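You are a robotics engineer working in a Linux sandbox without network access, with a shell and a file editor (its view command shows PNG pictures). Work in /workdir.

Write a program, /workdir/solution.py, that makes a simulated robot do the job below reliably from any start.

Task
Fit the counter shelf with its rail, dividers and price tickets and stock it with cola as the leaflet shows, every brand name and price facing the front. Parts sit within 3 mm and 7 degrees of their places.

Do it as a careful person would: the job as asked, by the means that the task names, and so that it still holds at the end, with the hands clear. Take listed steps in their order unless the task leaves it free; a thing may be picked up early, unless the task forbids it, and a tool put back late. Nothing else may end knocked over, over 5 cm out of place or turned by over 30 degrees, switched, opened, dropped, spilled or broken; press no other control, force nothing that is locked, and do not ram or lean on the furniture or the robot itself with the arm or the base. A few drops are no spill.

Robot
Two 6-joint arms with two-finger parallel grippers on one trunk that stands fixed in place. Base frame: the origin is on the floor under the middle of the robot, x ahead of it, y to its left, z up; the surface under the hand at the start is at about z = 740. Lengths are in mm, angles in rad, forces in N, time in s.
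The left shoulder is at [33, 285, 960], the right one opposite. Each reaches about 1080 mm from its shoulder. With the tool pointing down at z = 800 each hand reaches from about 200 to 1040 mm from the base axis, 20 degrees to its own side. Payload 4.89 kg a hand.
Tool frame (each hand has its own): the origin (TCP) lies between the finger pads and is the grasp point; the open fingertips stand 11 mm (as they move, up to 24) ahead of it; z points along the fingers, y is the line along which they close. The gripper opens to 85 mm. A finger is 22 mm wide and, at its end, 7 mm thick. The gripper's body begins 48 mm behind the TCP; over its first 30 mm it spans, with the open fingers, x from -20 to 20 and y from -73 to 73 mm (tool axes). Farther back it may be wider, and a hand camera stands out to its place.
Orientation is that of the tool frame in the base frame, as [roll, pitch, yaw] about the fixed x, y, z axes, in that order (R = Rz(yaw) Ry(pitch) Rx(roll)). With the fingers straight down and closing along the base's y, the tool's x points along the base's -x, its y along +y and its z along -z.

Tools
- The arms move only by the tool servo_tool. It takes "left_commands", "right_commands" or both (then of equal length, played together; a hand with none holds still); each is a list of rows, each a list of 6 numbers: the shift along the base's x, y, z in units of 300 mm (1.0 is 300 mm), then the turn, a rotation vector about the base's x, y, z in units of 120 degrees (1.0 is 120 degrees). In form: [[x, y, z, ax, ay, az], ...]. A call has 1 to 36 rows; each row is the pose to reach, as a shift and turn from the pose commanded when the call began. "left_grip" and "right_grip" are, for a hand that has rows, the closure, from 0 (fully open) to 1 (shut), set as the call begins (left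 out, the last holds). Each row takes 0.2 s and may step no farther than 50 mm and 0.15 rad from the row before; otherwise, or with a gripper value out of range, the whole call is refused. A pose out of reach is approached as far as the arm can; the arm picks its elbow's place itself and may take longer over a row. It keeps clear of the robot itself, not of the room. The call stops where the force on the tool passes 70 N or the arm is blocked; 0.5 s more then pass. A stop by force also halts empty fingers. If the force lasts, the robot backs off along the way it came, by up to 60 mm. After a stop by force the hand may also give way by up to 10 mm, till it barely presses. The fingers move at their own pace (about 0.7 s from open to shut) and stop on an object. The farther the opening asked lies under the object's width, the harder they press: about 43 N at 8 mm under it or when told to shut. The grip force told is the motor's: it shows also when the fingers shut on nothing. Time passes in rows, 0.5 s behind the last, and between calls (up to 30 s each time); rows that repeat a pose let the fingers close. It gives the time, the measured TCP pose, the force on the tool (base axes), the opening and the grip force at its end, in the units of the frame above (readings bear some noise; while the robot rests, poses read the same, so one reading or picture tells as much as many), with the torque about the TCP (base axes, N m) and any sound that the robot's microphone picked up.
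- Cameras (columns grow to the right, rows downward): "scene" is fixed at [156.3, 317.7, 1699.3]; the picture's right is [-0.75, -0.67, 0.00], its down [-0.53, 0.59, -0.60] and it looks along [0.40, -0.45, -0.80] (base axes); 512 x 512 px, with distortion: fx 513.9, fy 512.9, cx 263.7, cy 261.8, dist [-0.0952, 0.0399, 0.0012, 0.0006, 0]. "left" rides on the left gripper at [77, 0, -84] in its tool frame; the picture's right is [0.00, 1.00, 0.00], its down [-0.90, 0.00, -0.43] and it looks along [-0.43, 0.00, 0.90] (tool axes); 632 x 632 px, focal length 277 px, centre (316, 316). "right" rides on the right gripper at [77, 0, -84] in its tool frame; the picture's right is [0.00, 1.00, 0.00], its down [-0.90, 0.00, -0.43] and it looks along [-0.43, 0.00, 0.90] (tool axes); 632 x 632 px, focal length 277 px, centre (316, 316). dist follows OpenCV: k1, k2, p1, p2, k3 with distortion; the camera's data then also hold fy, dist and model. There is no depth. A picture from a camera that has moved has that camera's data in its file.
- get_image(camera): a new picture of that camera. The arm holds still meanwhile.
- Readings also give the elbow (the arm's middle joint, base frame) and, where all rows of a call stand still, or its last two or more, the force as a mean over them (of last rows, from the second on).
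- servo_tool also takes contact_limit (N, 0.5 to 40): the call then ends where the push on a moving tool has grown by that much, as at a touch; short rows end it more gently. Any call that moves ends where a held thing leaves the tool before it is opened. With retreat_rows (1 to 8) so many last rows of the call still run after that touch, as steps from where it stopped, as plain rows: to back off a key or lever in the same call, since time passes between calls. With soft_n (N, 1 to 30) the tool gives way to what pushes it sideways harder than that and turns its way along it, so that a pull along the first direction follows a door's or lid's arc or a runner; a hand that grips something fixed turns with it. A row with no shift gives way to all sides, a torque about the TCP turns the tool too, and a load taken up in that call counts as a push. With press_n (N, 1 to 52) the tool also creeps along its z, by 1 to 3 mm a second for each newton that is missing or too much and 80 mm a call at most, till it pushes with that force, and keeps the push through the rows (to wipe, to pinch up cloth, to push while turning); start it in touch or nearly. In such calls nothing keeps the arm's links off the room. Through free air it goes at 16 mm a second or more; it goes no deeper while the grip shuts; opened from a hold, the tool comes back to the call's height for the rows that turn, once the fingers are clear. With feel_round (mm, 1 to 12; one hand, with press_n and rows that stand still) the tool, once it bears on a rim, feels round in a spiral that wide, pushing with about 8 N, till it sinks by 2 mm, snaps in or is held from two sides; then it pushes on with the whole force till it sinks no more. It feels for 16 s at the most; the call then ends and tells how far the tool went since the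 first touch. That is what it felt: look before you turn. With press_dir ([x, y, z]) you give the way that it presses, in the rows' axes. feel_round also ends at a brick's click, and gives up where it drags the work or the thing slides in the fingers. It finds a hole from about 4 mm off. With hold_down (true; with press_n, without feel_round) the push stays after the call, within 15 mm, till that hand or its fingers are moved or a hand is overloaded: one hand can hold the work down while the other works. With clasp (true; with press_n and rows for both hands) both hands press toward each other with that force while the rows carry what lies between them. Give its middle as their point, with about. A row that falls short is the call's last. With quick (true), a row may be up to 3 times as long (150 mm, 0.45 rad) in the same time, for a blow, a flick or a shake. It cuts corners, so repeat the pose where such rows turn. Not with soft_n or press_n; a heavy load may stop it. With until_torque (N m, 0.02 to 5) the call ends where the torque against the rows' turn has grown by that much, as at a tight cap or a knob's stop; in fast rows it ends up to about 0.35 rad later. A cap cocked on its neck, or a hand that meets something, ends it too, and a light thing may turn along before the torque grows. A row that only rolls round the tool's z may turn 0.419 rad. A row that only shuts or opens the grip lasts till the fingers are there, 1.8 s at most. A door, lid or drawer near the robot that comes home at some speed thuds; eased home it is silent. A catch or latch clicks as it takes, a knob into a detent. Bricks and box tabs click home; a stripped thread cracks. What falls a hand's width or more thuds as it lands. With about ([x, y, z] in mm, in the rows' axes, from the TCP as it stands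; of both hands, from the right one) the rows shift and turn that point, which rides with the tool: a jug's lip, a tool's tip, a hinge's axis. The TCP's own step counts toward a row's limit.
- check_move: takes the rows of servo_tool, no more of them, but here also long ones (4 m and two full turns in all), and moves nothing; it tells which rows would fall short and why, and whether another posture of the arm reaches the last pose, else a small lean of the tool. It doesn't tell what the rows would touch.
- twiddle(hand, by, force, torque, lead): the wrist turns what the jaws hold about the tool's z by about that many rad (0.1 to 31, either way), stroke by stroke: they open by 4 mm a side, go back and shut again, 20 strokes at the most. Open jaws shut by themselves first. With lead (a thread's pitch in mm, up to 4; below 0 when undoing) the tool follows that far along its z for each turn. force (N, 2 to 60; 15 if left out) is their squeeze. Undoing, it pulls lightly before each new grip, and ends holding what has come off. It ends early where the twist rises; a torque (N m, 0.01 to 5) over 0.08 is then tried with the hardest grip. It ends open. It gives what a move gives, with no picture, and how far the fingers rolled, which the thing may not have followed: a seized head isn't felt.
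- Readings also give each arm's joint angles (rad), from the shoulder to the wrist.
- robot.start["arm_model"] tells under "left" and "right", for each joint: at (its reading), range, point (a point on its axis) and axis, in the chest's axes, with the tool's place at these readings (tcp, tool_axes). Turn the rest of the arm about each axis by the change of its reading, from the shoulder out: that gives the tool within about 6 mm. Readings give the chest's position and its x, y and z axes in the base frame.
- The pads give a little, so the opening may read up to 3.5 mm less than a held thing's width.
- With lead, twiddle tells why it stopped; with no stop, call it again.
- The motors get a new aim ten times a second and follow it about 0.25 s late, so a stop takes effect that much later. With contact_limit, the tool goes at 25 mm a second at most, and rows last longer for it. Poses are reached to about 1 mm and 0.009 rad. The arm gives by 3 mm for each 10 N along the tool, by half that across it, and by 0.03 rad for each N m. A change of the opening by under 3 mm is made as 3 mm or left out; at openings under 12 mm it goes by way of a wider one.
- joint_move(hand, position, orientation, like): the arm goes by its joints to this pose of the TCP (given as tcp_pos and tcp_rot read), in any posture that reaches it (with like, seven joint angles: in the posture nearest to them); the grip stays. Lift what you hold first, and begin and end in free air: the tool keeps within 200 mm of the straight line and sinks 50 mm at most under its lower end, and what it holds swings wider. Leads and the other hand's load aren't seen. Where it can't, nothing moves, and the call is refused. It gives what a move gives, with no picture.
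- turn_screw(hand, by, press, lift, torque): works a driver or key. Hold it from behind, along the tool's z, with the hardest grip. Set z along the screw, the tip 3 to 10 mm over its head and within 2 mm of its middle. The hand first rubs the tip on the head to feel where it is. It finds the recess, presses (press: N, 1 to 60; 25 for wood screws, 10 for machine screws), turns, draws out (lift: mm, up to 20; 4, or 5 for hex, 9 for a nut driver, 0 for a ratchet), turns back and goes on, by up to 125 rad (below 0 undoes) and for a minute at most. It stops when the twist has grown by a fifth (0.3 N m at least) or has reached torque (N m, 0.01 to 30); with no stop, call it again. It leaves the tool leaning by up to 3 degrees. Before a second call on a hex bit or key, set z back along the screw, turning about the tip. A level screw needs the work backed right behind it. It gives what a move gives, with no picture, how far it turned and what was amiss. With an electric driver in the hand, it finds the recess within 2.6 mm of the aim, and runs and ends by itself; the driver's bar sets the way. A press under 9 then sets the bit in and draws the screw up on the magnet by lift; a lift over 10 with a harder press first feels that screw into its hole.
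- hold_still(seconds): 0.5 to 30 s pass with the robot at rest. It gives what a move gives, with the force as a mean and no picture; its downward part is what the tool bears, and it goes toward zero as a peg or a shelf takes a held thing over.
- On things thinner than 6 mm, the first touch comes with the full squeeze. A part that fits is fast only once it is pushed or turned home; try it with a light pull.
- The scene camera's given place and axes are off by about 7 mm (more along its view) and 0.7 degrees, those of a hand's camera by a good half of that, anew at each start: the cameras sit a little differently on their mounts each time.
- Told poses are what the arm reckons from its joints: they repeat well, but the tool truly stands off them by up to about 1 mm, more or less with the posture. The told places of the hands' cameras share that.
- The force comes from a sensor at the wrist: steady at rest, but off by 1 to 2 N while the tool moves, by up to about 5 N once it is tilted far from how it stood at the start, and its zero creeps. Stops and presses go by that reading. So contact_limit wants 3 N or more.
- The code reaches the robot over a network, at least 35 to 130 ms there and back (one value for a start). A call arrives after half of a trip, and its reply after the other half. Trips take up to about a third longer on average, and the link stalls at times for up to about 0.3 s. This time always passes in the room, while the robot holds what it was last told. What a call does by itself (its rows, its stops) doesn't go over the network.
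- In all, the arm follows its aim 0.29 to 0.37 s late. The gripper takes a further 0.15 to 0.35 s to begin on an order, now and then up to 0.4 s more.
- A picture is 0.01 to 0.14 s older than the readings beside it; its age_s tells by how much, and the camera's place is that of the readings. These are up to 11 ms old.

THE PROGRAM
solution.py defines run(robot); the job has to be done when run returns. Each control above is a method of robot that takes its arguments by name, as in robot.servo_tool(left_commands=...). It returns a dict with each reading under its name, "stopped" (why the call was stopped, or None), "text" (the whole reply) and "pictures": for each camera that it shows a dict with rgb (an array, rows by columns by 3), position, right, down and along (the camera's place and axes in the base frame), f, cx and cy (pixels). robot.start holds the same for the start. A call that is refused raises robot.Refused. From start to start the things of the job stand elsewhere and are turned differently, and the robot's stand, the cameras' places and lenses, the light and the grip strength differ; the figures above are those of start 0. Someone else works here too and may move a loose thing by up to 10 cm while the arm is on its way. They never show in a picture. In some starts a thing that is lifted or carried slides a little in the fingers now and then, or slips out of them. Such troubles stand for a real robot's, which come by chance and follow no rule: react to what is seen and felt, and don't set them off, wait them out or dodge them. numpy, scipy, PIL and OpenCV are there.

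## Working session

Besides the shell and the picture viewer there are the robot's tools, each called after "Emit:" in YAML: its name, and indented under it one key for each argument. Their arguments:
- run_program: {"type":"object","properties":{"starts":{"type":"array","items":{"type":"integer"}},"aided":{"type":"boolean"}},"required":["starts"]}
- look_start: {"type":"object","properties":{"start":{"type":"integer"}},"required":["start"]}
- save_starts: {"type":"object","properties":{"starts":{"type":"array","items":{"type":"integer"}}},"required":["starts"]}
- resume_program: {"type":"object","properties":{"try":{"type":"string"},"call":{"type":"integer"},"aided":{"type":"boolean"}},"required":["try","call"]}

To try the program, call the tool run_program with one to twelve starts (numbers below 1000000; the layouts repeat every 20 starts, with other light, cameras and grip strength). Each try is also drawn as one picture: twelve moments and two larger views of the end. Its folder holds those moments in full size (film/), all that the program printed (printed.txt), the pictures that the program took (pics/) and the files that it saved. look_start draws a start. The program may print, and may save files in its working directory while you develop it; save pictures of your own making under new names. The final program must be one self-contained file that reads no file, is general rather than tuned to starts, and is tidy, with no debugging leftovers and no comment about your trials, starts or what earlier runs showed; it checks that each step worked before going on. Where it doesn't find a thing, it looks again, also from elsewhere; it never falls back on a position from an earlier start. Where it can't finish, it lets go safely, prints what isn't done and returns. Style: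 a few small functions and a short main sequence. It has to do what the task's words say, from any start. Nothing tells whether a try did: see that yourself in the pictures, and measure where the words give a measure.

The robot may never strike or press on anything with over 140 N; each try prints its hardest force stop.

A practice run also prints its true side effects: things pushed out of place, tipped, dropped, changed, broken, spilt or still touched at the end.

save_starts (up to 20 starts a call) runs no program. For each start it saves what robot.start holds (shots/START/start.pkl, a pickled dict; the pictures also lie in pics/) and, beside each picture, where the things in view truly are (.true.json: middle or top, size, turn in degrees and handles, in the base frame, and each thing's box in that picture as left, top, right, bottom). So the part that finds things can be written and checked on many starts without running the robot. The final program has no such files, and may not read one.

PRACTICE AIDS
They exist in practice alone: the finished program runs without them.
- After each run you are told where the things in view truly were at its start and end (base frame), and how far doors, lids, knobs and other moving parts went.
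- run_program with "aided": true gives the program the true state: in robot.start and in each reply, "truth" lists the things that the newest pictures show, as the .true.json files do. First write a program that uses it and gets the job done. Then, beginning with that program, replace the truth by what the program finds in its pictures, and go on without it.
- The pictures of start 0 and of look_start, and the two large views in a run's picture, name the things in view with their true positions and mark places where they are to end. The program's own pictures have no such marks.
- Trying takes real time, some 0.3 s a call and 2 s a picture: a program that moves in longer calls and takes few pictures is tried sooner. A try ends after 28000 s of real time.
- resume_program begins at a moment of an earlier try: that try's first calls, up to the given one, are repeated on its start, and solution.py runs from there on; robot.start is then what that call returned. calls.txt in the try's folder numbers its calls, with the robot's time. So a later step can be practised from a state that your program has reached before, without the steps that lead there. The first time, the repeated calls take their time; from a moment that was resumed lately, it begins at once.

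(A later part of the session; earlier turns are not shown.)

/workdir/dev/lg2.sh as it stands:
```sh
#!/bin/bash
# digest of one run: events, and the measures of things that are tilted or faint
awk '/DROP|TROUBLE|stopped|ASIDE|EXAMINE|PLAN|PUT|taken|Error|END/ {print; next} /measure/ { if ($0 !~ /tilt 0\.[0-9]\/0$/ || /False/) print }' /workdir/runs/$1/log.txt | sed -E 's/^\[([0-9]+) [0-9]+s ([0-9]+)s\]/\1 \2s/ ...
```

Emit:
run_program:
  starts: [37,38,39,40,42,44,47,48,51,53]
  aided: true

```text
start 37: the program ran to its end; ended at 1777 s after 770 calls; force stops 0; side effects: none; picture: runs/021_start37/film.png
truly, at the start (base frame, mm): front rail middle [538.0, -119.0, 770.0], turned -90.0 degrees; shelf divider middle [502.0, -27.0, 778.0], turned -90.0 degrees; shelf divider middle [502.0, -211.0, 778.0], turned -90.0 degrees; shelf divider middle [466.0, -19.0, 778.0], turned -90.0 degrees; yellow price ticket middle [466.0, -259.0, 773.0], turned -90.0 degrees; green price ticket middle [466.0, -164.0, 773.0], turned -90.0 degrees; small cola bottle middle [716.0, 366.0, 838.0], turned -33.0 degrees; small cola bottle middle [902.0, 162.0, 838.0], turned 75.0 degrees; small cola bottle middle [506.0, 166.0, 838.0], turned -8.0 degrees; small cola bottle middle [710.0, 239.0, 838.0], turned -106.0 degrees; slim cola can middle [840.0, -122.0, 807.0], turned -39.0 degrees; slim cola can middle [771.0, -406.0, 807.0], turned 62.0 degrees; slim cola can middle [639.0, -440.0, 807.0], turned 19.0 degrees; slim cola can middle [517.0, -474.0, 807.0], turned 81.0 degrees; slotted block middle [502.0, -119.0, 750.0], turned -90.0 degrees; counter shelf middle [677.0, -100.0, 790.0], turned -90.0 degrees
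truly, at the end (base frame, mm): front rail middle [632.0, -100.0, 792.0], turned -90.0 degrees; shelf divider middle [698.0, -14.0, 800.0], turned 0.0 degrees; shelf divider middle [502.0, -211.0, 778.0], turned -90.0 degrees; shelf divider middle [466.0, -19.0, 778.0], turned -90.0 degrees; yellow price ticket middle [598.0, -14.0, 771.0], turned -90.0 degrees; green price ticket middle [598.0, -186.0, 771.0], turned -91.0 degrees; small cola bottle middle [716.0, 366.0, 838.0], turned -33.0 degrees; small cola bottle middle [866.0, 217.0, 767.0], turned -88.0 degrees; small cola bottle middle [506.0, 166.0, 838.0], turned -8.0 degrees; small cola bottle middle [710.0, 239.0, 838.0], turned -106.0 degrees; slim cola can middle [726.0, -143.0, 837.0], turned -90.0 degrees; slim cola can middle [771.0, -406.0, 807.0], turned 62.0 degrees; slim cola can middle [639.0, -440.0, 807.0], turned 19.0 degrees; slim cola can middle [517.0, -474.0, 807.0], turned 81.0 degrees
Looking again: the rail slipped out.
Looking again: the divider slipped out.
Looking again: the can slipped out.
Looking again: the bottle slipped out.
Looking again: there is no way to the bottle.
Looking again: the green ticket slipped out.
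Not done: divider at (20.4, 0), divider at (20.4, -86), can at (50.5, -129), bottle at (50.5, 43), bottle at (50.5, 129), can at (-9.5, -43), can at (-9.5, -129), bottle at (-9.5, 43), bottle at (-9.5, 129)

start 38: the program ran to its end; ended at 1672 s after 714 calls; force stops 0; side effects: none; picture: runs/021_start38/film.png
truly, at the start (base frame, mm): front rail middle [527.0, 2.0, 770.0], turned -89.0 degrees; shelf divider middle [490.0, 94.0, 778.0], turned -89.0 degrees; shelf divider middle [492.0, -90.0, 778.0], turned -89.0 degrees; shelf divider middle [454.0, 101.0, 778.0], turned -89.0 degrees; yellow price ticket middle [457.0, -139.0, 773.0], turned -89.0 degrees; green price ticket middle [456.0, -44.0, 773.0], turned -89.0 degrees; small cola bottle middle [843.0, 330.0, 838.0], turned 62.0 degrees; small cola bottle middle [550.0, 290.0, 838.0], turned 65.0 degrees; small cola bottle middle [843.0, 210.0, 838.0], turned 155.0 degrees; small cola bottle middle [665.0, 431.0, 838.0], turned -157.0 degrees; slim cola can middle [853.0, -112.0, 807.0], turned 49.0 degrees; slim cola can middle [616.0, -258.0, 807.0], turned 127.0 degrees; slim cola can middle [571.0, -362.0, 807.0], turned -66.0 degrees; slim cola can middle [824.0, -238.0, 807.0], turned 17.0 degrees; counter shelf middle [677.0, 0.0, 790.0], turned -90.0 degrees; slotted block middle [491.0, 2.0, 750.0], turned -89.0 degrees
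truly, at the end (base frame, mm): front rail middle [632.0, 0.0, 792.0], turned -90.0 degrees; shelf divider middle [698.0, 86.0, 800.0], turned 180.0 degrees; shelf divider middle [491.0, -90.0, 778.0], turned -89.0 degrees; shelf divider middle [452.0, 101.0, 778.0], turned -89.0 degrees; yellow price ticket middle [598.0, 86.0, 771.0], turned -90.0 degrees; green price ticket middle [598.0, -86.0, 771.0], turned -90.0 degrees; small cola bottle middle [843.0, 330.0, 838.0], turned 62.0 degrees; small cola bottle middle [550.0, 290.0, 838.0], turned 65.0 degrees; small cola bottle middle [728.0, 43.0, 868.0], turned -89.0 degrees; small cola bottle middle [665.0, 431.0, 838.0], turned -157.0 degrees; slim cola can middle [728.0, -44.0, 837.0], turned -89.0 degrees; slim cola can middle [616.0, -258.0, 807.0], turned 127.0 degrees; slim cola can middle [571.0, -362.0, 807.0], turned -66.0 degrees; slim cola can middle [824.0, -238.0, 807.0], turned 17.0 degrees
Looking again: the rail slipped out.
Looking again: the rail is not where it was put.
Looking again: the divider slipped out.
Looking again: the can slipped out.
Looking again: the bottle slipped out.
Looking again: the yellow ticket slipped out.
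Looking again: the green ticket slipped out.
Not done: divider at (20.4, 0), divider at (20.4, -86), can at (50.5, -129), bottle at (50.5, 129), can at (-9.5, -43), can at (-9.5, -129), bottle at (-9.5, 43), bottle at (-9.5, 129)

start 39: the program ran to its end; ended at 2161 s after 958 calls; force stops 0; side effects: none; picture: runs/021_start39/film.png
truly, at the start (base frame, mm): front rail middle [448.0, 49.0, 770.0], turned -89.0 degrees; shelf divider middle [410.0, 140.0, 778.0], turned -89.0 degrees; shelf divider middle [414.0, -44.0, 778.0], turned -89.0 degrees; shelf divider middle [374.0, 147.0, 778.0], turned -89.0 degrees; yellow price ticket middle [379.0, -93.0, 773.0], turned -89.0 degrees; green price ticket middle [377.0, 2.0, 773.0], turned -89.0 degrees; small cola bottle middle [649.0, 350.0, 838.0], turned -94.0 degrees; small cola bottle middle [623.0, 526.0, 838.0], turned 83.0 degrees; small cola bottle middle [772.0, 236.0, 838.0], turned -90.0 degrees; small cola bottle middle [499.0, 402.0, 838.0], turned -46.0 degrees; slim cola can middle [406.0, -264.0, 807.0], turned -102.0 degrees; slim cola can middle [559.0, -334.0, 807.0], turned 87.0 degrees; slim cola can middle [455.0, -185.0, 807.0], turned -75.0 degrees; slim cola can middle [424.0, -375.0, 807.0], turned -110.0 degrees; counter shelf middle [577.0, 50.0, 790.0], turned -90.0 degrees; leaflet middle [878.0, -41.0, 873.0], turned -81.0 degrees
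truly, at the end (base frame, mm): front rail middle [532.0, 51.0, 792.0], turned -90.0 degrees; shelf divider middle [598.0, 136.0, 800.0], turned 0.0 degrees; shelf divider middle [414.0, -44.0, 778.0], turned -89.0 degrees; shelf divider middle [375.0, 146.0, 778.0], turned -89.0 degrees; yellow price ticket middle [498.0, 136.0, 771.0], turned -90.0 degrees; green price ticket middle [498.0, -36.0, 771.0], turned -90.0 degrees; small cola bottle middle [649.0, 350.0, 838.0], turned -94.0 degrees; small cola bottle middle [623.0, 526.0, 838.0], turned 83.0 degrees; small cola bottle middle [628.0, 93.0, 868.0], turned -88.0 degrees; small cola bottle middle [499.0, 402.0, 838.0], turned -46.0 degrees; slim cola can middle [684.0, -375.0, 807.0], turned 60.0 degrees; slim cola can middle [559.0, -334.0, 807.0], turned 88.0 degrees; slim cola can middle [443.0, -255.0, 807.0], turned 31.0 degrees; slim cola can middle [424.0, -375.0, 807.0], turned -110.0 degrees
Looking again: the rail slipped out.
Looking again: the divider slipped out.
Looking again: the can slipped out.
Looking again: there is no way to the can.
Looking again: there is no way to the can.
Looking again: the bottle slipped out.
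Looking again: the yellow ticket slipped out.
Looking again: the green ticket slipped out.
Not done: divider at (20.4, 0), divider at (20.4, -86), can at (50.5, -43), can at (50.5, -129), bottle at (50.5, 129), can at (-9.5, -43), can at (-9.5, -129), bottle at (-9.5, 43), bottle at (-9.5, 129)

start 40: the program ran to its end; ended at 1952 s after 886 calls; force stops 0; side effects: none; picture: runs/021_start40/film.png
truly, at the start (base frame, mm): front rail middle [469.0, -161.0, 770.0], turned -91.0 degrees; shelf divider middle [435.0, -68.0, 778.0], turned -91.0 degrees; shelf divider middle [431.0, -252.0, 778.0], turned -91.0 degrees; shelf divider middle [399.0, -60.0, 778.0], turned -91.0 degrees; yellow price ticket middle [394.0, -300.0, 773.0], turned -91.0 degrees; green price ticket middle [396.0, -205.0, 773.0], turned -91.0 degrees; small cola bottle middle [830.0, 89.0, 838.0], turned -47.0 degrees; small cola bottle middle [653.0, 291.0, 838.0], turned -5.0 degrees; small cola bottle middle [662.0, 146.0, 838.0], turned 72.0 degrees; small cola bottle middle [555.0, 102.0, 838.0], turned 8.0 degrees; slim cola can middle [596.0, -453.0, 807.0], turned 164.0 degrees; slim cola can middle [677.0, -598.0, 807.0], turned -122.0 degrees; slim cola can middle [742.0, -407.0, 807.0], turned 18.0 degrees; slim cola can middle [446.0, -584.0, 807.0], turned -39.0 degrees; counter shelf middle [627.0, -150.0, 790.0], turned -90.0 degrees; leaflet middle [970.0, -218.0, 873.0], turned -87.0 degrees
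truly, at the end (base frame, mm): front rail middle [582.0, -150.0, 792.0], turned 90.0 degrees; shelf divider middle [648.0, -64.0, 800.0], turned -180.0 degrees; shelf divider middle [431.0, -252.0, 778.0], turned -91.0 degrees; shelf divider middle [399.0, -60.0, 778.0], turned -91.0 degrees; yellow price ticket middle [548.0, -64.0, 771.0], turned -90.0 degrees; green price ticket middle [548.0, -236.0, 771.0], turned -90.0 degrees; small cola bottle middle [830.0, 89.0, 838.0], turned -47.0 degrees; small cola bottle middle [653.0, 291.0, 838.0], turned -5.0 degrees; small cola bottle middle [662.0, 146.0, 838.0], turned 72.0 degrees; small cola bottle middle [678.0, -107.0, 868.0], turned -90.0 degrees; slim cola can middle [596.0, -453.0, 807.0], turned 164.0 degrees; slim cola can middle [677.0, -598.0, 807.0], turned -122.0 degrees; slim cola can middle [677.0, -193.0, 837.0], turned 125.0 degrees; slim cola can middle [446.0, -584.0, 807.0], turned -39.0 degrees
Looking again: the rail slipped out.
Looking again: the divider slipped out.
Looking again: the can slipped out.
Looking again: the can is not where it was put.
Looking again: the can has moved.
Looking again: the can has moved.
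Looking again: the can has moved.
Looking again: the can has moved.
Looking again: the can is not where it was put.
Looking again: the yellow ticket slipped out.
Looking again: the green ticket slipped out.
Not done: divider at (20.4, 0), divider at (20.4, -86), can at (50.5, -43), can at (50.5, -129), bottle at (50.5, 129), can at (-9.5, -43), can at (-9.5, -129), bottle at (-9.5, 43), bottle at (-9.5, 129)

start 42: the program ran to its end; ended at 2116 s after 931 calls; force stops 0; side effects: none; picture: runs/021_start42/film.png
truly, at the start (base frame, mm): front rail middle [542.0, -44.0, 770.0], turned -84.0 degrees; shelf divider middle [497.0, 44.0, 778.0], turned -84.0 degrees; shelf divider middle [516.0, -139.0, 778.0], turned -84.0 degrees; shelf divider middle [460.0, 48.0, 778.0], turned -84.0 degrees; yellow price ticket middle [485.0, -191.0, 773.0], turned -84.0 degrees; green price ticket middle [475.0, -96.0, 773.0], turned -84.0 degrees; small cola bottle middle [765.0, 340.0, 838.0], turned 100.0 degrees; small cola bottle middle [873.0, 123.0, 838.0], turned 47.0 degrees; small cola bottle middle [639.0, 268.0, 838.0], turned 93.0 degrees; small cola bottle middle [546.0, 184.0, 838.0], turned -178.0 degrees; slim cola can middle [872.0, -286.0, 807.0], turned 47.0 degrees; slim cola can middle [508.0, -427.0, 807.0], turned 111.0 degrees; slim cola can middle [636.0, -495.0, 807.0], turned 162.0 degrees; slim cola can middle [660.0, -361.0, 807.0], turned -70.0 degrees; counter shelf middle [677.0, -100.0, 790.0], turned -90.0 degrees; slotted block middle [506.0, -48.0, 750.0], turned -84.0 degrees
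truly, at the end (base frame, mm): front rail middle [632.0, -100.0, 792.0], turned -90.0 degrees; shelf divider middle [559.0, 26.0, 756.0], turned -89.0 degrees; shelf divider middle [697.0, -14.0, 800.0], turned 0.0 degrees; shelf divider middle [460.0, 48.0, 778.0], turned -84.0 degrees; yellow price ticket middle [499.0, -316.0, 742.0], turned 115.0 degrees; green price ticket middle [598.0, -187.0, 771.0], turned -90.0 degrees; small cola bottle middle [765.0, 340.0, 838.0], turned 100.0 degrees; small cola bottle middle [727.0, -58.0, 868.0], turned -91.0 degrees; small cola bottle middle [639.0, 268.0, 838.0], turned 93.0 degrees; small cola bottle middle [546.0, 184.0, 838.0], turned -178.0 degrees; slim cola can middle [727.0, -144.0, 837.0], turned -88.0 degrees; slim cola can middle [508.0, -427.0, 807.0], turned 111.0 degrees; slim cola can middle [636.0, -495.0, 807.0], turned 162.0 degrees; slim cola can middle [660.0, -361.0, 807.0], turned -70.0 degrees
Looking again: the rail slipped out.
Looking again: the divider slipped out.
Looking again: the can slipped out.
Looking again: the bottle slipped out.
Looking again: the yellow ticket slipped out.
Looking again: the yellow ticket slipped out.
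Looking again: there is no way to the yellow ticket.
Looking again: there is no way to the yellow ticket.
Looking again: there is no way to the yellow ticket.
Not done: divider at (20.4, 0), divider at (20.4, -86), can at (50.5, -129), bottle at (50.5, 129), can at (-9.5, -43), can at (-9.5, -129), bottle at (-9.5, 43), bottle at (-9.5, 129), yellow ticket at (-79.5, 86)

start 44: the program ran to its end; ended at 2587 s after 1115 calls; force stops 0; side effects: none; picture: runs/021_start44/film.png
truly, at the start (base frame, mm): front rail middle [574.0, 62.0, 770.0], turned -89.0 degrees; shelf divider middle [537.0, 153.0, 778.0], turned -89.0 degrees; shelf divider middle [540.0, -31.0, 778.0], turned -89.0 degrees; shelf divider middle [501.0, 161.0, 778.0], turned -89.0 degrees; yellow price ticket middle [505.0, -79.0, 773.0], turned -89.0 degrees; green price ticket middle [503.0, 16.0, 773.0], turned -89.0 degrees; small cola bottle middle [881.0, 338.0, 838.0], turned 179.0 degrees; small cola bottle middle [631.0, 313.0, 838.0], turned 155.0 degrees; small cola bottle middle [762.0, 299.0, 838.0], turned 29.0 degrees; small cola bottle middle [620.0, 432.0, 838.0], turned -2.0 degrees; slim cola can middle [886.0, 27.0, 807.0], turned -121.0 degrees; slim cola can middle [525.0, -210.0, 807.0], turned -51.0 degrees; slim cola can middle [783.0, -306.0, 807.0], turned -172.0 degrees; slim cola can middle [907.0, -299.0, 807.0], turned 88.0 degrees; slotted block middle [538.0, 61.0, 750.0], turned -89.0 degrees; counter shelf middle [727.0, 50.0, 790.0], turned -90.0 degrees
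truly, at the end (base frame, mm): front rail middle [682.0, 51.0, 792.0], turned 90.0 degrees; shelf divider middle [748.0, 136.0, 800.0], turned 180.0 degrees; shelf divider middle [537.0, -31.0, 778.0], turned -89.0 degrees; shelf divider middle [499.0, 161.0, 778.0], turned -89.0 degrees; yellow price ticket middle [648.0, 136.0, 771.0], turned -90.0 degrees; green price ticket middle [501.0, 69.0, 776.0], turned 1.0 degrees; small cola bottle middle [881.0, 338.0, 838.0], turned 179.0 degrees; small cola bottle middle [631.0, 313.0, 838.0], turned 155.0 degrees; small cola bottle middle [777.0, 94.0, 868.0], turned -86.0 degrees; small cola bottle middle [620.0, 432.0, 838.0], turned -2.0 degrees; slim cola can middle [630.0, -307.0, 807.0], turned 1.0 degrees; slim cola can middle [525.0, -210.0, 807.0], turned -51.0 degrees; slim cola can middle [777.0, 7.0, 837.0], turned -91.0 degrees; slim cola can middle [907.0, -299.0, 807.0], turned 88.0 degrees
Looking again: the rail slipped out.
Looking again: the divider slipped out.
Looking again: the can slipped out.
Looking again: the bottle slipped out.
Looking again: the yellow ticket slipped out.
Looking again: the green ticket slipped out.
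Looking again: no green ticket is where it can be gripped.
Looking again: no green ticket is where it can be gripped.
Looking again: no green ticket is where it can be gripped.
Looking again: no green ticket is where it can be gripped.
Looking again: no green ticket is where it can be gripped.
Looking again: no green ticket is where it can be gripped.
Not done: divider at (20.4, 0), divider at (20.4, -86), can at (50.5, -129), bottle at (50.5, 129), can at (-9.5, -43), can at (-9.5, -129), bottle at (-9.5, 43), bottle at (-9.5, 129), green ticket at (-79.5, -86)

start 47: the program ran to its end; ended at 2311 s after 959 calls; force stops 0; side effects: none; picture: runs/021_start47/film.png
truly, at the start (base frame, mm): front rail middle [428.0, -45.0, 770.0], turned -85.0 degrees; shelf divider middle [385.0, 44.0, 778.0], turned -85.0 degrees; shelf divider middle [400.0, -140.0, 778.0], turned -85.0 degrees; shelf divider middle [348.0, 49.0, 778.0], turned -85.0 degrees; yellow price ticket middle [368.0, -191.0, 773.0], turned -85.0 degrees; green price ticket middle [360.0, -96.0, 773.0], turned -85.0 degrees; small cola bottle middle [592.0, 184.0, 838.0], turned -164.0 degrees; small cola bottle middle [710.0, 292.0, 838.0], turned 73.0 degrees; small cola bottle middle [416.0, 186.0, 838.0], turned 164.0 degrees; small cola bottle middle [407.0, 286.0, 838.0], turned -106.0 degrees; slim cola can middle [558.0, -333.0, 807.0], turned 82.0 degrees; slim cola can middle [577.0, -539.0, 807.0], turned 97.0 degrees; slim cola can middle [475.0, -429.0, 807.0], turned 112.0 degrees; slim cola can middle [422.0, -314.0, 807.0], turned 138.0 degrees; counter shelf middle [577.0, -50.0, 790.0], turned -90.0 degrees; leaflet middle [912.0, -61.0, 873.0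], turned -94.0 degrees
truly, at the end (base frame, mm): front rail middle [456.0, -50.0, 753.0], turned -85.0 degrees; shelf divider middle [598.0, 35.0, 800.0], turned 0.0 degrees; shelf divider middle [400.0, -140.0, 778.0], turned -85.0 degrees; shelf divider middle [348.0, 49.0, 778.0], turned -85.0 degrees; yellow price ticket middle [498.0, 35.0, 771.0], turned -90.0 degrees; green price ticket middle [498.0, -137.0, 771.0], turned -90.0 degrees; small cola bottle middle [625.0, -7.0, 868.0], turned -88.0 degrees; small cola bottle middle [710.0, 292.0, 838.0], turned 73.0 degrees; small cola bottle middle [416.0, 186.0, 838.0], turned 164.0 degrees; small cola bottle middle [407.0, 286.0, 838.0], turned -106.0 degrees; slim cola can middle [626.0, -94.0, 837.0], turned -91.0 degrees; slim cola can middle [577.0, -539.0, 807.0], turned 97.0 degrees; slim cola can middle [475.0, -429.0, 807.0], turned 112.0 degrees; slim cola can middle [422.0, -314.0, 807.0], turned 138.0 degrees
Looking again: the rail slipped out.
Looking again: no rail is where it can be gripped.
Looking again: no rail is where it can be gripped.
Looking again: no rail is where it can be gripped.
Looking again: no rail is where it can be gripped.
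Looking again: no rail is where it can be gripped.
Looking again: no rail is where it can be gripped.
Looking again: the can slipped out.
Looking again: the bottle slipped out.
Looking again: the yellow ticket slipped out.
Looking again: the green ticket slipped out.
Not done: rail at (-44.8, 0), divider at (20.4, 0), divider at (20.4, -86), can at (50.5, -129), bottle at (50.5, 129), can at (-9.5, -43), can at (-9.5, -129), bottle at (-9.5, 43), bottle at (-9.5, 129)

start 48: the program ran to its end; ended at 1479 s after 643 calls; force stops 0; side effects: none; picture: runs/021_start48/film.png
truly, at the start (base frame, mm): front rail middle [536.0, 50.0, 770.0], turned -90.0 degrees; shelf divider middle [500.0, 142.0, 778.0], turned -90.0 degrees; shelf divider middle [500.0, -42.0, 778.0], turned -90.0 degrees; shelf divider middle [464.0, 150.0, 778.0], turned -90.0 degrees; yellow price ticket middle [464.0, -90.0, 773.0], turned -90.0 degrees; green price ticket middle [464.0, 5.0, 773.0], turned -90.0 degrees; small cola bottle middle [519.0, 317.0, 838.0], turned -140.0 degrees; small cola bottle middle [653.0, 364.0, 838.0], turned -37.0 degrees; small cola bottle middle [828.0, -43.0, 838.0], turned -145.0 degrees; small cola bottle middle [593.0, 516.0, 838.0], turned 129.0 degrees; slim cola can middle [588.0, -225.0, 807.0], turned -79.0 degrees; slim cola can middle [715.0, -342.0, 807.0], turned 87.0 degrees; slim cola can middle [808.0, -181.0, 807.0], turned -8.0 degrees; slim cola can middle [479.0, -309.0, 807.0], turned 74.0 degrees; slotted block middle [500.0, 50.0, 750.0], turned -90.0 degrees; counter shelf middle [677.0, 50.0, 790.0], turned -90.0 degrees
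truly, at the end (base frame, mm): front rail middle [632.0, 51.0, 792.0], turned 90.0 degrees; shelf divider middle [698.0, 136.0, 800.0], turned 180.0 degrees; shelf divider middle [502.0, -41.0, 778.0], turned -91.0 degrees; shelf divider middle [469.0, 151.0, 778.0], turned -91.0 degrees; yellow price ticket middle [598.0, 136.0, 771.0], turned -90.0 degrees; green price ticket middle [598.0, -36.0, 771.0], turned -90.0 degrees; small cola bottle middle [519.0, 317.0, 838.0], turned -140.0 degrees; small cola bottle middle [728.0, 93.0, 868.0], turned -88.0 degrees; small cola bottle middle [828.0, -43.0, 838.0], turned -145.0 degrees; small cola bottle middle [593.0, 516.0, 838.0], turned 129.0 degrees; slim cola can middle [588.0, -225.0, 807.0], turned -79.0 degrees; slim cola can middle [715.0, -342.0, 807.0], turned 87.0 degrees; slim cola can middle [728.0, 7.0, 837.0], turned -88.0 degrees; slim cola can middle [479.0, -309.0, 807.0], turned 74.0 degrees
Looking again: the rail slipped out.
Looking again: the divider slipped out.
Looking again: the can slipped out.
Looking again: the bottle slipped out.
Looking again: the yellow ticket slipped out.
Looking again: the green ticket slipped out.
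Not done: divider at (20.4, 0), divider at (20.4, -86), can at (50.5, -129), bottle at (50.5, 129), can at (-9.5, -43), can at (-9.5, -129), bottle at (-9.5, 43), bottle at (-9.5, 129)

start 51: the program ran to its end; ended at 1547 s after 681 calls; force stops 0; side effects: none; picture: runs/021_start51/film.png
truly, at the start (base frame, mm): front rail middle [546.0, -51.0, 770.0], turned -91.0 degrees; shelf divider middle [512.0, 41.0, 778.0], turned -91.0 degrees; shelf divider middle [508.0, -143.0, 778.0], turned -91.0 degrees; shelf divider middle [476.0, 50.0, 778.0], turned -91.0 degrees; yellow price ticket middle [472.0, -190.0, 773.0], turned -91.0 degrees; green price ticket middle [473.0, -95.0, 773.0], turned -91.0 degrees; small cola bottle middle [662.0, 260.0, 838.0], turned -57.0 degrees; small cola bottle middle [860.0, 446.0, 838.0], turned 124.0 degrees; small cola bottle middle [842.0, 76.0, 838.0], turned -92.0 degrees; small cola bottle middle [806.0, 256.0, 838.0], turned -109.0 degrees; slim cola can middle [537.0, -336.0, 807.0], turned -70.0 degrees; slim cola can middle [783.0, -424.0, 807.0], turned 135.0 degrees; slim cola can middle [709.0, -344.0, 807.0], turned 89.0 degrees; slim cola can middle [786.0, -239.0, 807.0], turned 21.0 degrees; slotted block middle [510.0, -51.0, 750.0], turned -91.0 degrees; counter shelf middle [677.0, 0.0, 790.0], turned -90.0 degrees
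truly, at the end (base frame, mm): front rail middle [632.0, 0.0, 792.0], turned -90.0 degrees; shelf divider middle [698.0, 86.0, 800.0], turned 0.0 degrees; shelf divider middle [508.0, -143.0, 778.0], turned -91.0 degrees; shelf divider middle [475.0, 50.0, 778.0], turned -91.0 degrees; yellow price ticket middle [598.0, 86.0, 771.0], turned -90.0 degrees; green price ticket middle [598.0, -86.0, 771.0], turned -91.0 degrees; small cola bottle middle [662.0, 260.0, 838.0], turned -57.0 degrees; small cola bottle middle [860.0, 446.0, 838.0], turned 124.0 degrees; small cola bottle middle [727.0, 42.0, 868.0], turned -93.0 degrees; small cola bottle middle [806.0, 256.0, 838.0], turned -109.0 degrees; slim cola can middle [537.0, -336.0, 807.0], turned -70.0 degrees; slim cola can middle [783.0, -424.0, 807.0], turned 135.0 degrees; slim cola can middle [709.0, -344.0, 807.0], turned 89.0 degrees; slim cola can middle [727.0, -43.0, 837.0], turned -87.0 degrees
Looking again: the rail slipped out.
Looking again: the divider slipped out.
Looking again: the fingers missed the divider.
Looking again: the divider is not where it was put.
Looking again: the bottle slipped out.
Looking again: the yellow ticket slipped out.
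Looking again: the green ticket slipped out.
Not done: divider at (20.4, 0), divider at (20.4, -86), can at (50.5, -129), bottle at (50.5, 129), can at (-9.5, -43), can at (-9.5, -129), bottle at (-9.5, 43), bottle at (-9.5, 129)

start 53: the program ran to its end; ended at 1971 s after 851 calls; force stops 0; side effects: none; picture: runs/021_start53/film.png
truly, at the start (base frame, mm): front rail middle [436.0, -5.0, 770.0], turned -93.0 degrees; shelf divider middle [404.0, 88.0, 778.0], turned -93.0 degrees; shelf divider middle [395.0, -95.0, 778.0], turned -93.0 degrees; shelf divider middle [369.0, 98.0, 778.0], turned -93.0 degrees; yellow price ticket middle [357.0, -141.0, 773.0], turned -93.0 degrees; green price ticket middle [362.0, -47.0, 773.0], turned -93.0 degrees; small cola bottle middle [732.0, 184.0, 838.0], turned 57.0 degrees; small cola bottle middle [641.0, 384.0, 838.0], turned 102.0 degrees; small cola bottle middle [427.0, 269.0, 838.0], turned 4.0 degrees; small cola bottle middle [554.0, 420.0, 838.0], turned 89.0 degrees; slim cola can middle [722.0, -294.0, 807.0], turned 41.0 degrees; slim cola can middle [410.0, -343.0, 807.0], turned -7.0 degrees; slim cola can middle [592.0, -270.0, 807.0], turned -155.0 degrees; slim cola can middle [412.0, -236.0, 807.0], turned -73.0 degrees; counter shelf middle [577.0, 0.0, 790.0], turned -90.0 degrees; slotted block middle [400.0, -3.0, 750.0], turned -93.0 degrees
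truly, at the end (base frame, mm): front rail middle [532.0, 0.0, 792.0], turned -90.0 degrees; shelf divider middle [598.0, 86.0, 800.0], turned 0.0 degrees; shelf divider middle [397.0, -96.0, 778.0], turned -94.0 degrees; shelf divider middle [374.0, 98.0, 778.0], turned -94.0 degrees; yellow price ticket middle [498.0, 85.0, 771.0], turned -89.0 degrees; green price ticket middle [538.0, -254.0, 742.0], turned 90.0 degrees; small cola bottle middle [626.0, 43.0, 868.0], turned -86.0 degrees; small cola bottle middle [641.0, 384.0, 838.0], turned 102.0 degrees; small cola bottle middle [427.0, 269.0, 838.0], turned 4.0 degrees; small cola bottle middle [554.0, 420.0, 838.0], turned 89.0 degrees; slim cola can middle [722.0, -294.0, 807.0], turned 41.0 degrees; slim cola can middle [410.0, -343.0, 807.0], turned -7.0 degrees; slim cola can middle [627.0, -42.0, 837.0], turned -89.0 degrees; slim cola can middle [412.0, -236.0, 807.0], turned -73.0 degrees
Looking again: the rail slipped out.
Looking again: the divider slipped out.
Looking again: the can slipped out.
Looking again: the bottle slipped out.
Looking again: the yellow ticket slipped out.
Looking again: the green ticket slipped out.
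Looking again: the fingers missed the green ticket.
Looking again: the green ticket slipped out.
Looking again: no green ticket is where it can be gripped.
Looking again: no green ticket is where it can be gripped.
Looking again: no green ticket is where it can be gripped.
Not done: divider at (20.4, 0), divider at (20.4, -86), can at (50.5, -129), bottle at (50.5, 129), can at (-9.5, -43), can at (-9.5, -129), bottle at (-9.5, 43), bottle at (-9.5, 129), green ticket at (-79.5, -86)
```

```bash
cd /workdir/dev; cat > lg3.sh <<'E'
#!/bin/bash
# events after the n-th drop: RUN name count width
./lg2.sh $1 400 | sed -E 's/^([0-9]+) [0-9]+s/\1/; s/\[[0-9., ]+\] (lead|[0-9]+ ERR)/\1/; s/stopped: .*//; s/ support .*//' | awk -v k="DROP $2" 'index($0,k){f=1} f' | grep -v -E '^[0-9]+ *$' | uniq | head -$3 | cut -c1-${4:-150}
E
chmod +x lg3.sh; ./lg3.sh 021_start37 bottle 42; echo; ./lg3.sh 021_start39 can 40
```

```text
310 DROP bottle [902.6 161.6 871.9] r[0.1 0.1 165.8]
312 TROUBLE the bottle slipped out
359 measure bottle 0.47 [917.8 27.5 767.1] r[62.3 -80.3 82 ] lead 45 14 ERR [-0.2 -0.5 0.1] yaw 89.5 tilt 90.0/91
359 EXAMINE bottle
370 measure bottle 0.41 [917.9 27.6 767 ] r[62.1 -80.4 81.9] lead 24 3 ERR [-0.1 -0.4 0 ] yaw 89.4 tilt 90.0/91
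370 PLAN bottle [917.9 27.6 767 ] r[62.1 -80.4 81.9] None
370 PLAN bottle [917.9 27.6 767 ] r[62.1 -80.4 81.9] ('left', 'tilts 15 15', 53.0, '[866.7 305.4 767 ] r[-118.3 15.2 -117.9]')
378 taken [917.9 26.3 767 ] r[62.3 -80.3 82.1] 0.31 52.3 ERR [-0.1 -1.7 0 ] yaw 89.6 tilt 90.0/91
386 measure bottle 0.27 [854.6 306 808.8] r[-118.3 14.7 -117.8] lead 0 2 ERR [0.6 0 -1.2] yaw 89.7 tilt 90.0/91
397 measure bottle 0.40 [865.5 306 767 ] r[-116.7 18.1 -116.2] lead 24 2 ERR [-0.5 -0 0 ] yaw 89.3 tilt 90.0/91
397 ASIDE bottle
397 EXAMINE bottle
410 measure bottle 0.48 [865.9 306.2 767 ] r[-116.7 18.1 -116.2] lead 3 3 ERR [-0.1 0.2 0 ] yaw 89.4 tilt 90.0/91
410 PLAN bottle [865.9 306.2 767 ] r[-116.7 18.1 -116.2] None
410 PLAN bottle [865.9 306.2 767 ] r[-116.7 18.1 -116.2] ('left', 'tilts 3 3', 53.0, '[866.7 365.4 767.1] r[-116.7 18.1 -116.2]')
418 taken [867.1 305.5 767 ] r[-116.6 17.8 -116 ] 0.38 52.1 ERR [1.1 -0.5 0 ] yaw 89.6 tilt 90.0/91
425 measure bottle 0.26 [853.7 366.4 809.6] r[-116.7 17.7 -115.9] lead 0 2 ERR [0.7 -0.6 -0.4] yaw 90.0 tilt 90.1/91
436 measure bottle 0.40 [865 365.8 767.1] r[-116.6 17.8 -116 ] lead 31 2 ERR [-1 -1.2 0.1] yaw 89.6 tilt 90.0/91
436 ASIDE bottle
436 EXAMINE bottle
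449 measure bottle 0.51 [865.6 366.3 767.1] r[-116.6 17.8 -116 ] lead 6 3 ERR [-0.4 -0.7 0.1] yaw 89.6 tilt 90.0/91
449 PLAN bottle [865.6 366.3 767.1] r[-116.6 17.8 -116 ] None
449 PLAN bottle [865.6 366.3 767.1] r[-116.6 17.8 -116 ] ('left', 'tilts 3 3', 53.0, '[866.7 185.4 767.1] r[-116.6 17.8 -116 ]')
457 taken [866.6 365.7 767.1] r[-116.5 17.6 -115.9] 0.36 52.1 ERR [0.6 -0.3 0.1] yaw 90.8 tilt 90.0/91
465 measure bottle 0.38 [854.7 185.5 808.3] r[-116.7 17.6 -115.8] lead 0 2 ERR [-0.3 -0.5 0.3] yaw 91.2 tilt 90.1/91
476 measure bottle 0.38 [866.7 184.8 767 ] r[-116.6 17.9 -116.1] lead 32 2 ERR [-0.3 -1.2 0 ] yaw 89.6 tilt 90.0/91
476 ASIDE bottle
476 EXAMINE bottle
489 measure bottle 0.46 [867 186 767.1] r[-116.6 18 -116.2] lead 2 3 ERR [0 -0 0.1] yaw 89.4 tilt 90.0/91
489 PLAN bottle [867 186 767.1] r[-116.6 18 -116.2] None
489 PLAN bottle [867 186 767.1] r[-116.6 18 -116.2] ('left', 'tilts 3 3', 53.0, '[836.7 155.4 767.1] r[-116.6 18 -116.2]')
490 TROUBLE there is no way to the bottle
494 TROUBLE the left arm did not get there (out of reach)
537 measure bottle 0.45 [866.4 184.9 767.1] r[-118.3 14.9 -117.8] lead 8 14 ERR [-0.6 -1.1 0.1] yaw 89.6 tilt 90.0/91
537 EXAMINE bottle
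549 measure bottle 0.46 [867.3 185.6 767.1] r[-117.7 15.9 -117.2] lead 18 3 ERR [0.3 -0.4 0.1] yaw 89.6 tilt 90.0/91
549 PLAN bottle [867.3 185.6 767.1] r[-117.7 15.9 -117.2] None
549 PLAN bottle [867.3 185.6 767.1] r[-117.7 15.9 -117.2] ('left', 'tilts 1 1', 53.0, '[866.7 125.4 767.1] r[-117.7 15.9 -117.2]')
557 taken [866.9 184.8 767.1] r[-117.7 15.7 -117.1] 0.42 52.1 ERR [-0.1 -0.2 0.1] yaw 90.8 tilt 90.0/91
563 measure bottle 0.37 [855 125.3 810.2] r[-117.8 15.8 -117 ] lead 0 2 ERR [-1 -0.7 1.2] yaw 91.1 tilt 90.1/91
573 measure bottle 0.40 [866.5 125.5 767 ] r[-116.6 17.9 -116.1] lead 27 2 ERR [-0.5 -0.5 0 ] yaw 89.5 tilt 90.0/91
573 ASIDE bottle

228 DROP can [474 -162.4 941.4] r[-0 0 13.4]
230 TROUBLE the can slipped out
278 measure can False [406.4 -264.2 807 ] r[-0 -0 -12.4] 14 ERR [66.4 66.8 41 ] yaw -62.4 tilt 0.0/90
278 measure can False [532.5 -301.8 807 ] r[0 0 -38.8] 14 ERR [-26.5 32.2 0 ] yaw 143.2 tilt 0.0/0
278 measure can False [526.4 -280.1 807 ] r[0 0 87] 14 ERR [-11.6 -35.1 41 ] yaw -166.0 tilt 0.0/90
278 measure can False [337.4 -332.6 807 ] r[-0 -0 -139.6] 14 ERR [-2.6 -1.6 41 ] yaw 170.4 tilt 0.0/90
278 measure can 0.58 [340.3 -331.1 765.8] r[68.2 -58.8 1.9] lead 2 14 ERR [0.3 -0.1 -0.2] yaw -89.5 tilt 90.0/90
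278 measure can 0.63 [538.7 -245.2 765.8] r[44.4 114.4 -122.3] lead 54 14 ERR [0.7 -0.2 -0.2] yaw -89.4 tilt 90.0/90
278 EXAMINE can
292 measure can 0.55 [539.8 -244.6 765.7] r[45.3 114.4 -122.7] lead 17 3 ERR [1.8 0.4 -0.3] yaw -90.2 tilt 90.0/90
292 PLAN can [539.8 -244.6 765.7] r[45.3 114.4 -122.7] None
292 EXAMINE can
308 measure can 0.46 [340.9 -330.2 765.8] r[67.2 -59.9 3.5] lead 4 3 ERR [0.9 0.8 -0.2] yaw -89.5 tilt 90.0/90
308 PLAN can [340.9 -330.2 765.8] r[67.2 -59.9 3.5] ('left', 'tilts 32 59', 53.0, '[628.1 7.2 837 ] r[0 0 -0]')
312 TROUBLE there is no way to the can
356 measure can 0.58 [340.2 -331 765.7] r[67.5 -59.5 2.5] lead 2 14 ERR [0.2 -0 -0.3] yaw -89.8 tilt 90.0/90
356 measure can 0.66 [538.7 -245.2 765.7] r[44.5 114.4 -122.3] lead 54 14 ERR [0.7 -0.2 -0.3] yaw -89.6 tilt 90.0/90
356 EXAMINE can
369 measure can 0.58 [539.2 -244.5 765.7] r[44 115.2 -123 ] lead 22 3 ERR [1.2 0.5 -0.3] yaw -89.8 tilt 90.0/90
369 PLAN can [539.2 -244.5 765.7] r[44 115.2 -123 ] None
369 EXAMINE can
385 measure can 0.48 [341.8 -331.3 765.8] r[65.3 -62 5.4] lead 0 3 ERR [1.8 -0.3 -0.2] yaw -90.1 tilt 90.0/90
385 PLAN can [341.8 -331.3 765.8] r[65.3 -62 5.4] ('left', 'tilts 30 59', 53.0, '[628.3 7.2 837 ] r[0 0 -0]')
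389 TROUBLE there is no way to the can
433 measure can 0.61 [340.2 -331 765.7] r[68.1 -58.9 1.8] lead 2 14 ERR [0.2 -0 -0.3] yaw -89.7 tilt 90.0/90
433 measure can 0.66 [538.8 -245.3 765.8] r[44.6 114.4 -122.4] lead 55 14 ERR [0.8 -0.3 -0.2] yaw -89.6 tilt 90.0/90
433 EXAMINE can
446 measure can 0.58 [540.1 -244.5 765.7] r[45.1 114.4 -122.6] lead 29 3 ERR [2.1 0.5 -0.3] yaw -90.1 tilt 90.0/90
446 PLAN can [540.1 -244.5 765.7] r[45.1 114.4 -122.6] None
446 EXAMINE can
461 measure can 0.54 [341.7 -331.3 765.8] r[-47 78.4 29.7] lead 1 3 ERR [1.7 -0.3 -0.2] yaw -90.1 tilt 90.0/90
461 PLAN can [341.7 -331.3 765.8] r[-47 78.4 29.7] ('right', 'tilts 46 45', 53.0, '[628.2 7.2 837 ] r[0 0 -0]')
470 taken [338.9 -334.1 765.8] r[-47.3 78.2 30 ] 0.42 52.8 ERR [-1.1 -3.1 -0.2] yaw -89.7 tilt 90.0/90
476 measure can 0.30 [620 9.3 917.8] r[-82.4 150.5 -6.5] lead 23 2 ERR [2 1.3 -3.2] yaw 179.8 tilt 170.7/171
477 PUT can STILL HELD []
477 PLAN can [620 9.3 917.8] r[-82.4 150.5 -6.5] None
477 PLAN can [620 9.3 917.8] r[-82.4 150.5 -6.5] ('right', 'tilts 43 55', 53.0, '[744.4 -375 765.8] r[80.8 80.8 110.4]')
486 measure can 0.62 [728.4 -376 810.3] r[80.4 81.1 109.9] lead 43 2 ERR [0.4 -0 1.3] yaw -89.2 tilt 90.1/90
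497 measure can 0.59 [745.6 -375 765.8] r[81 80.3 110.1] lead 28 2 ERR [0.6 0 -1.2] yaw -89.5 tilt 90.0/90
497 ASIDE can
```

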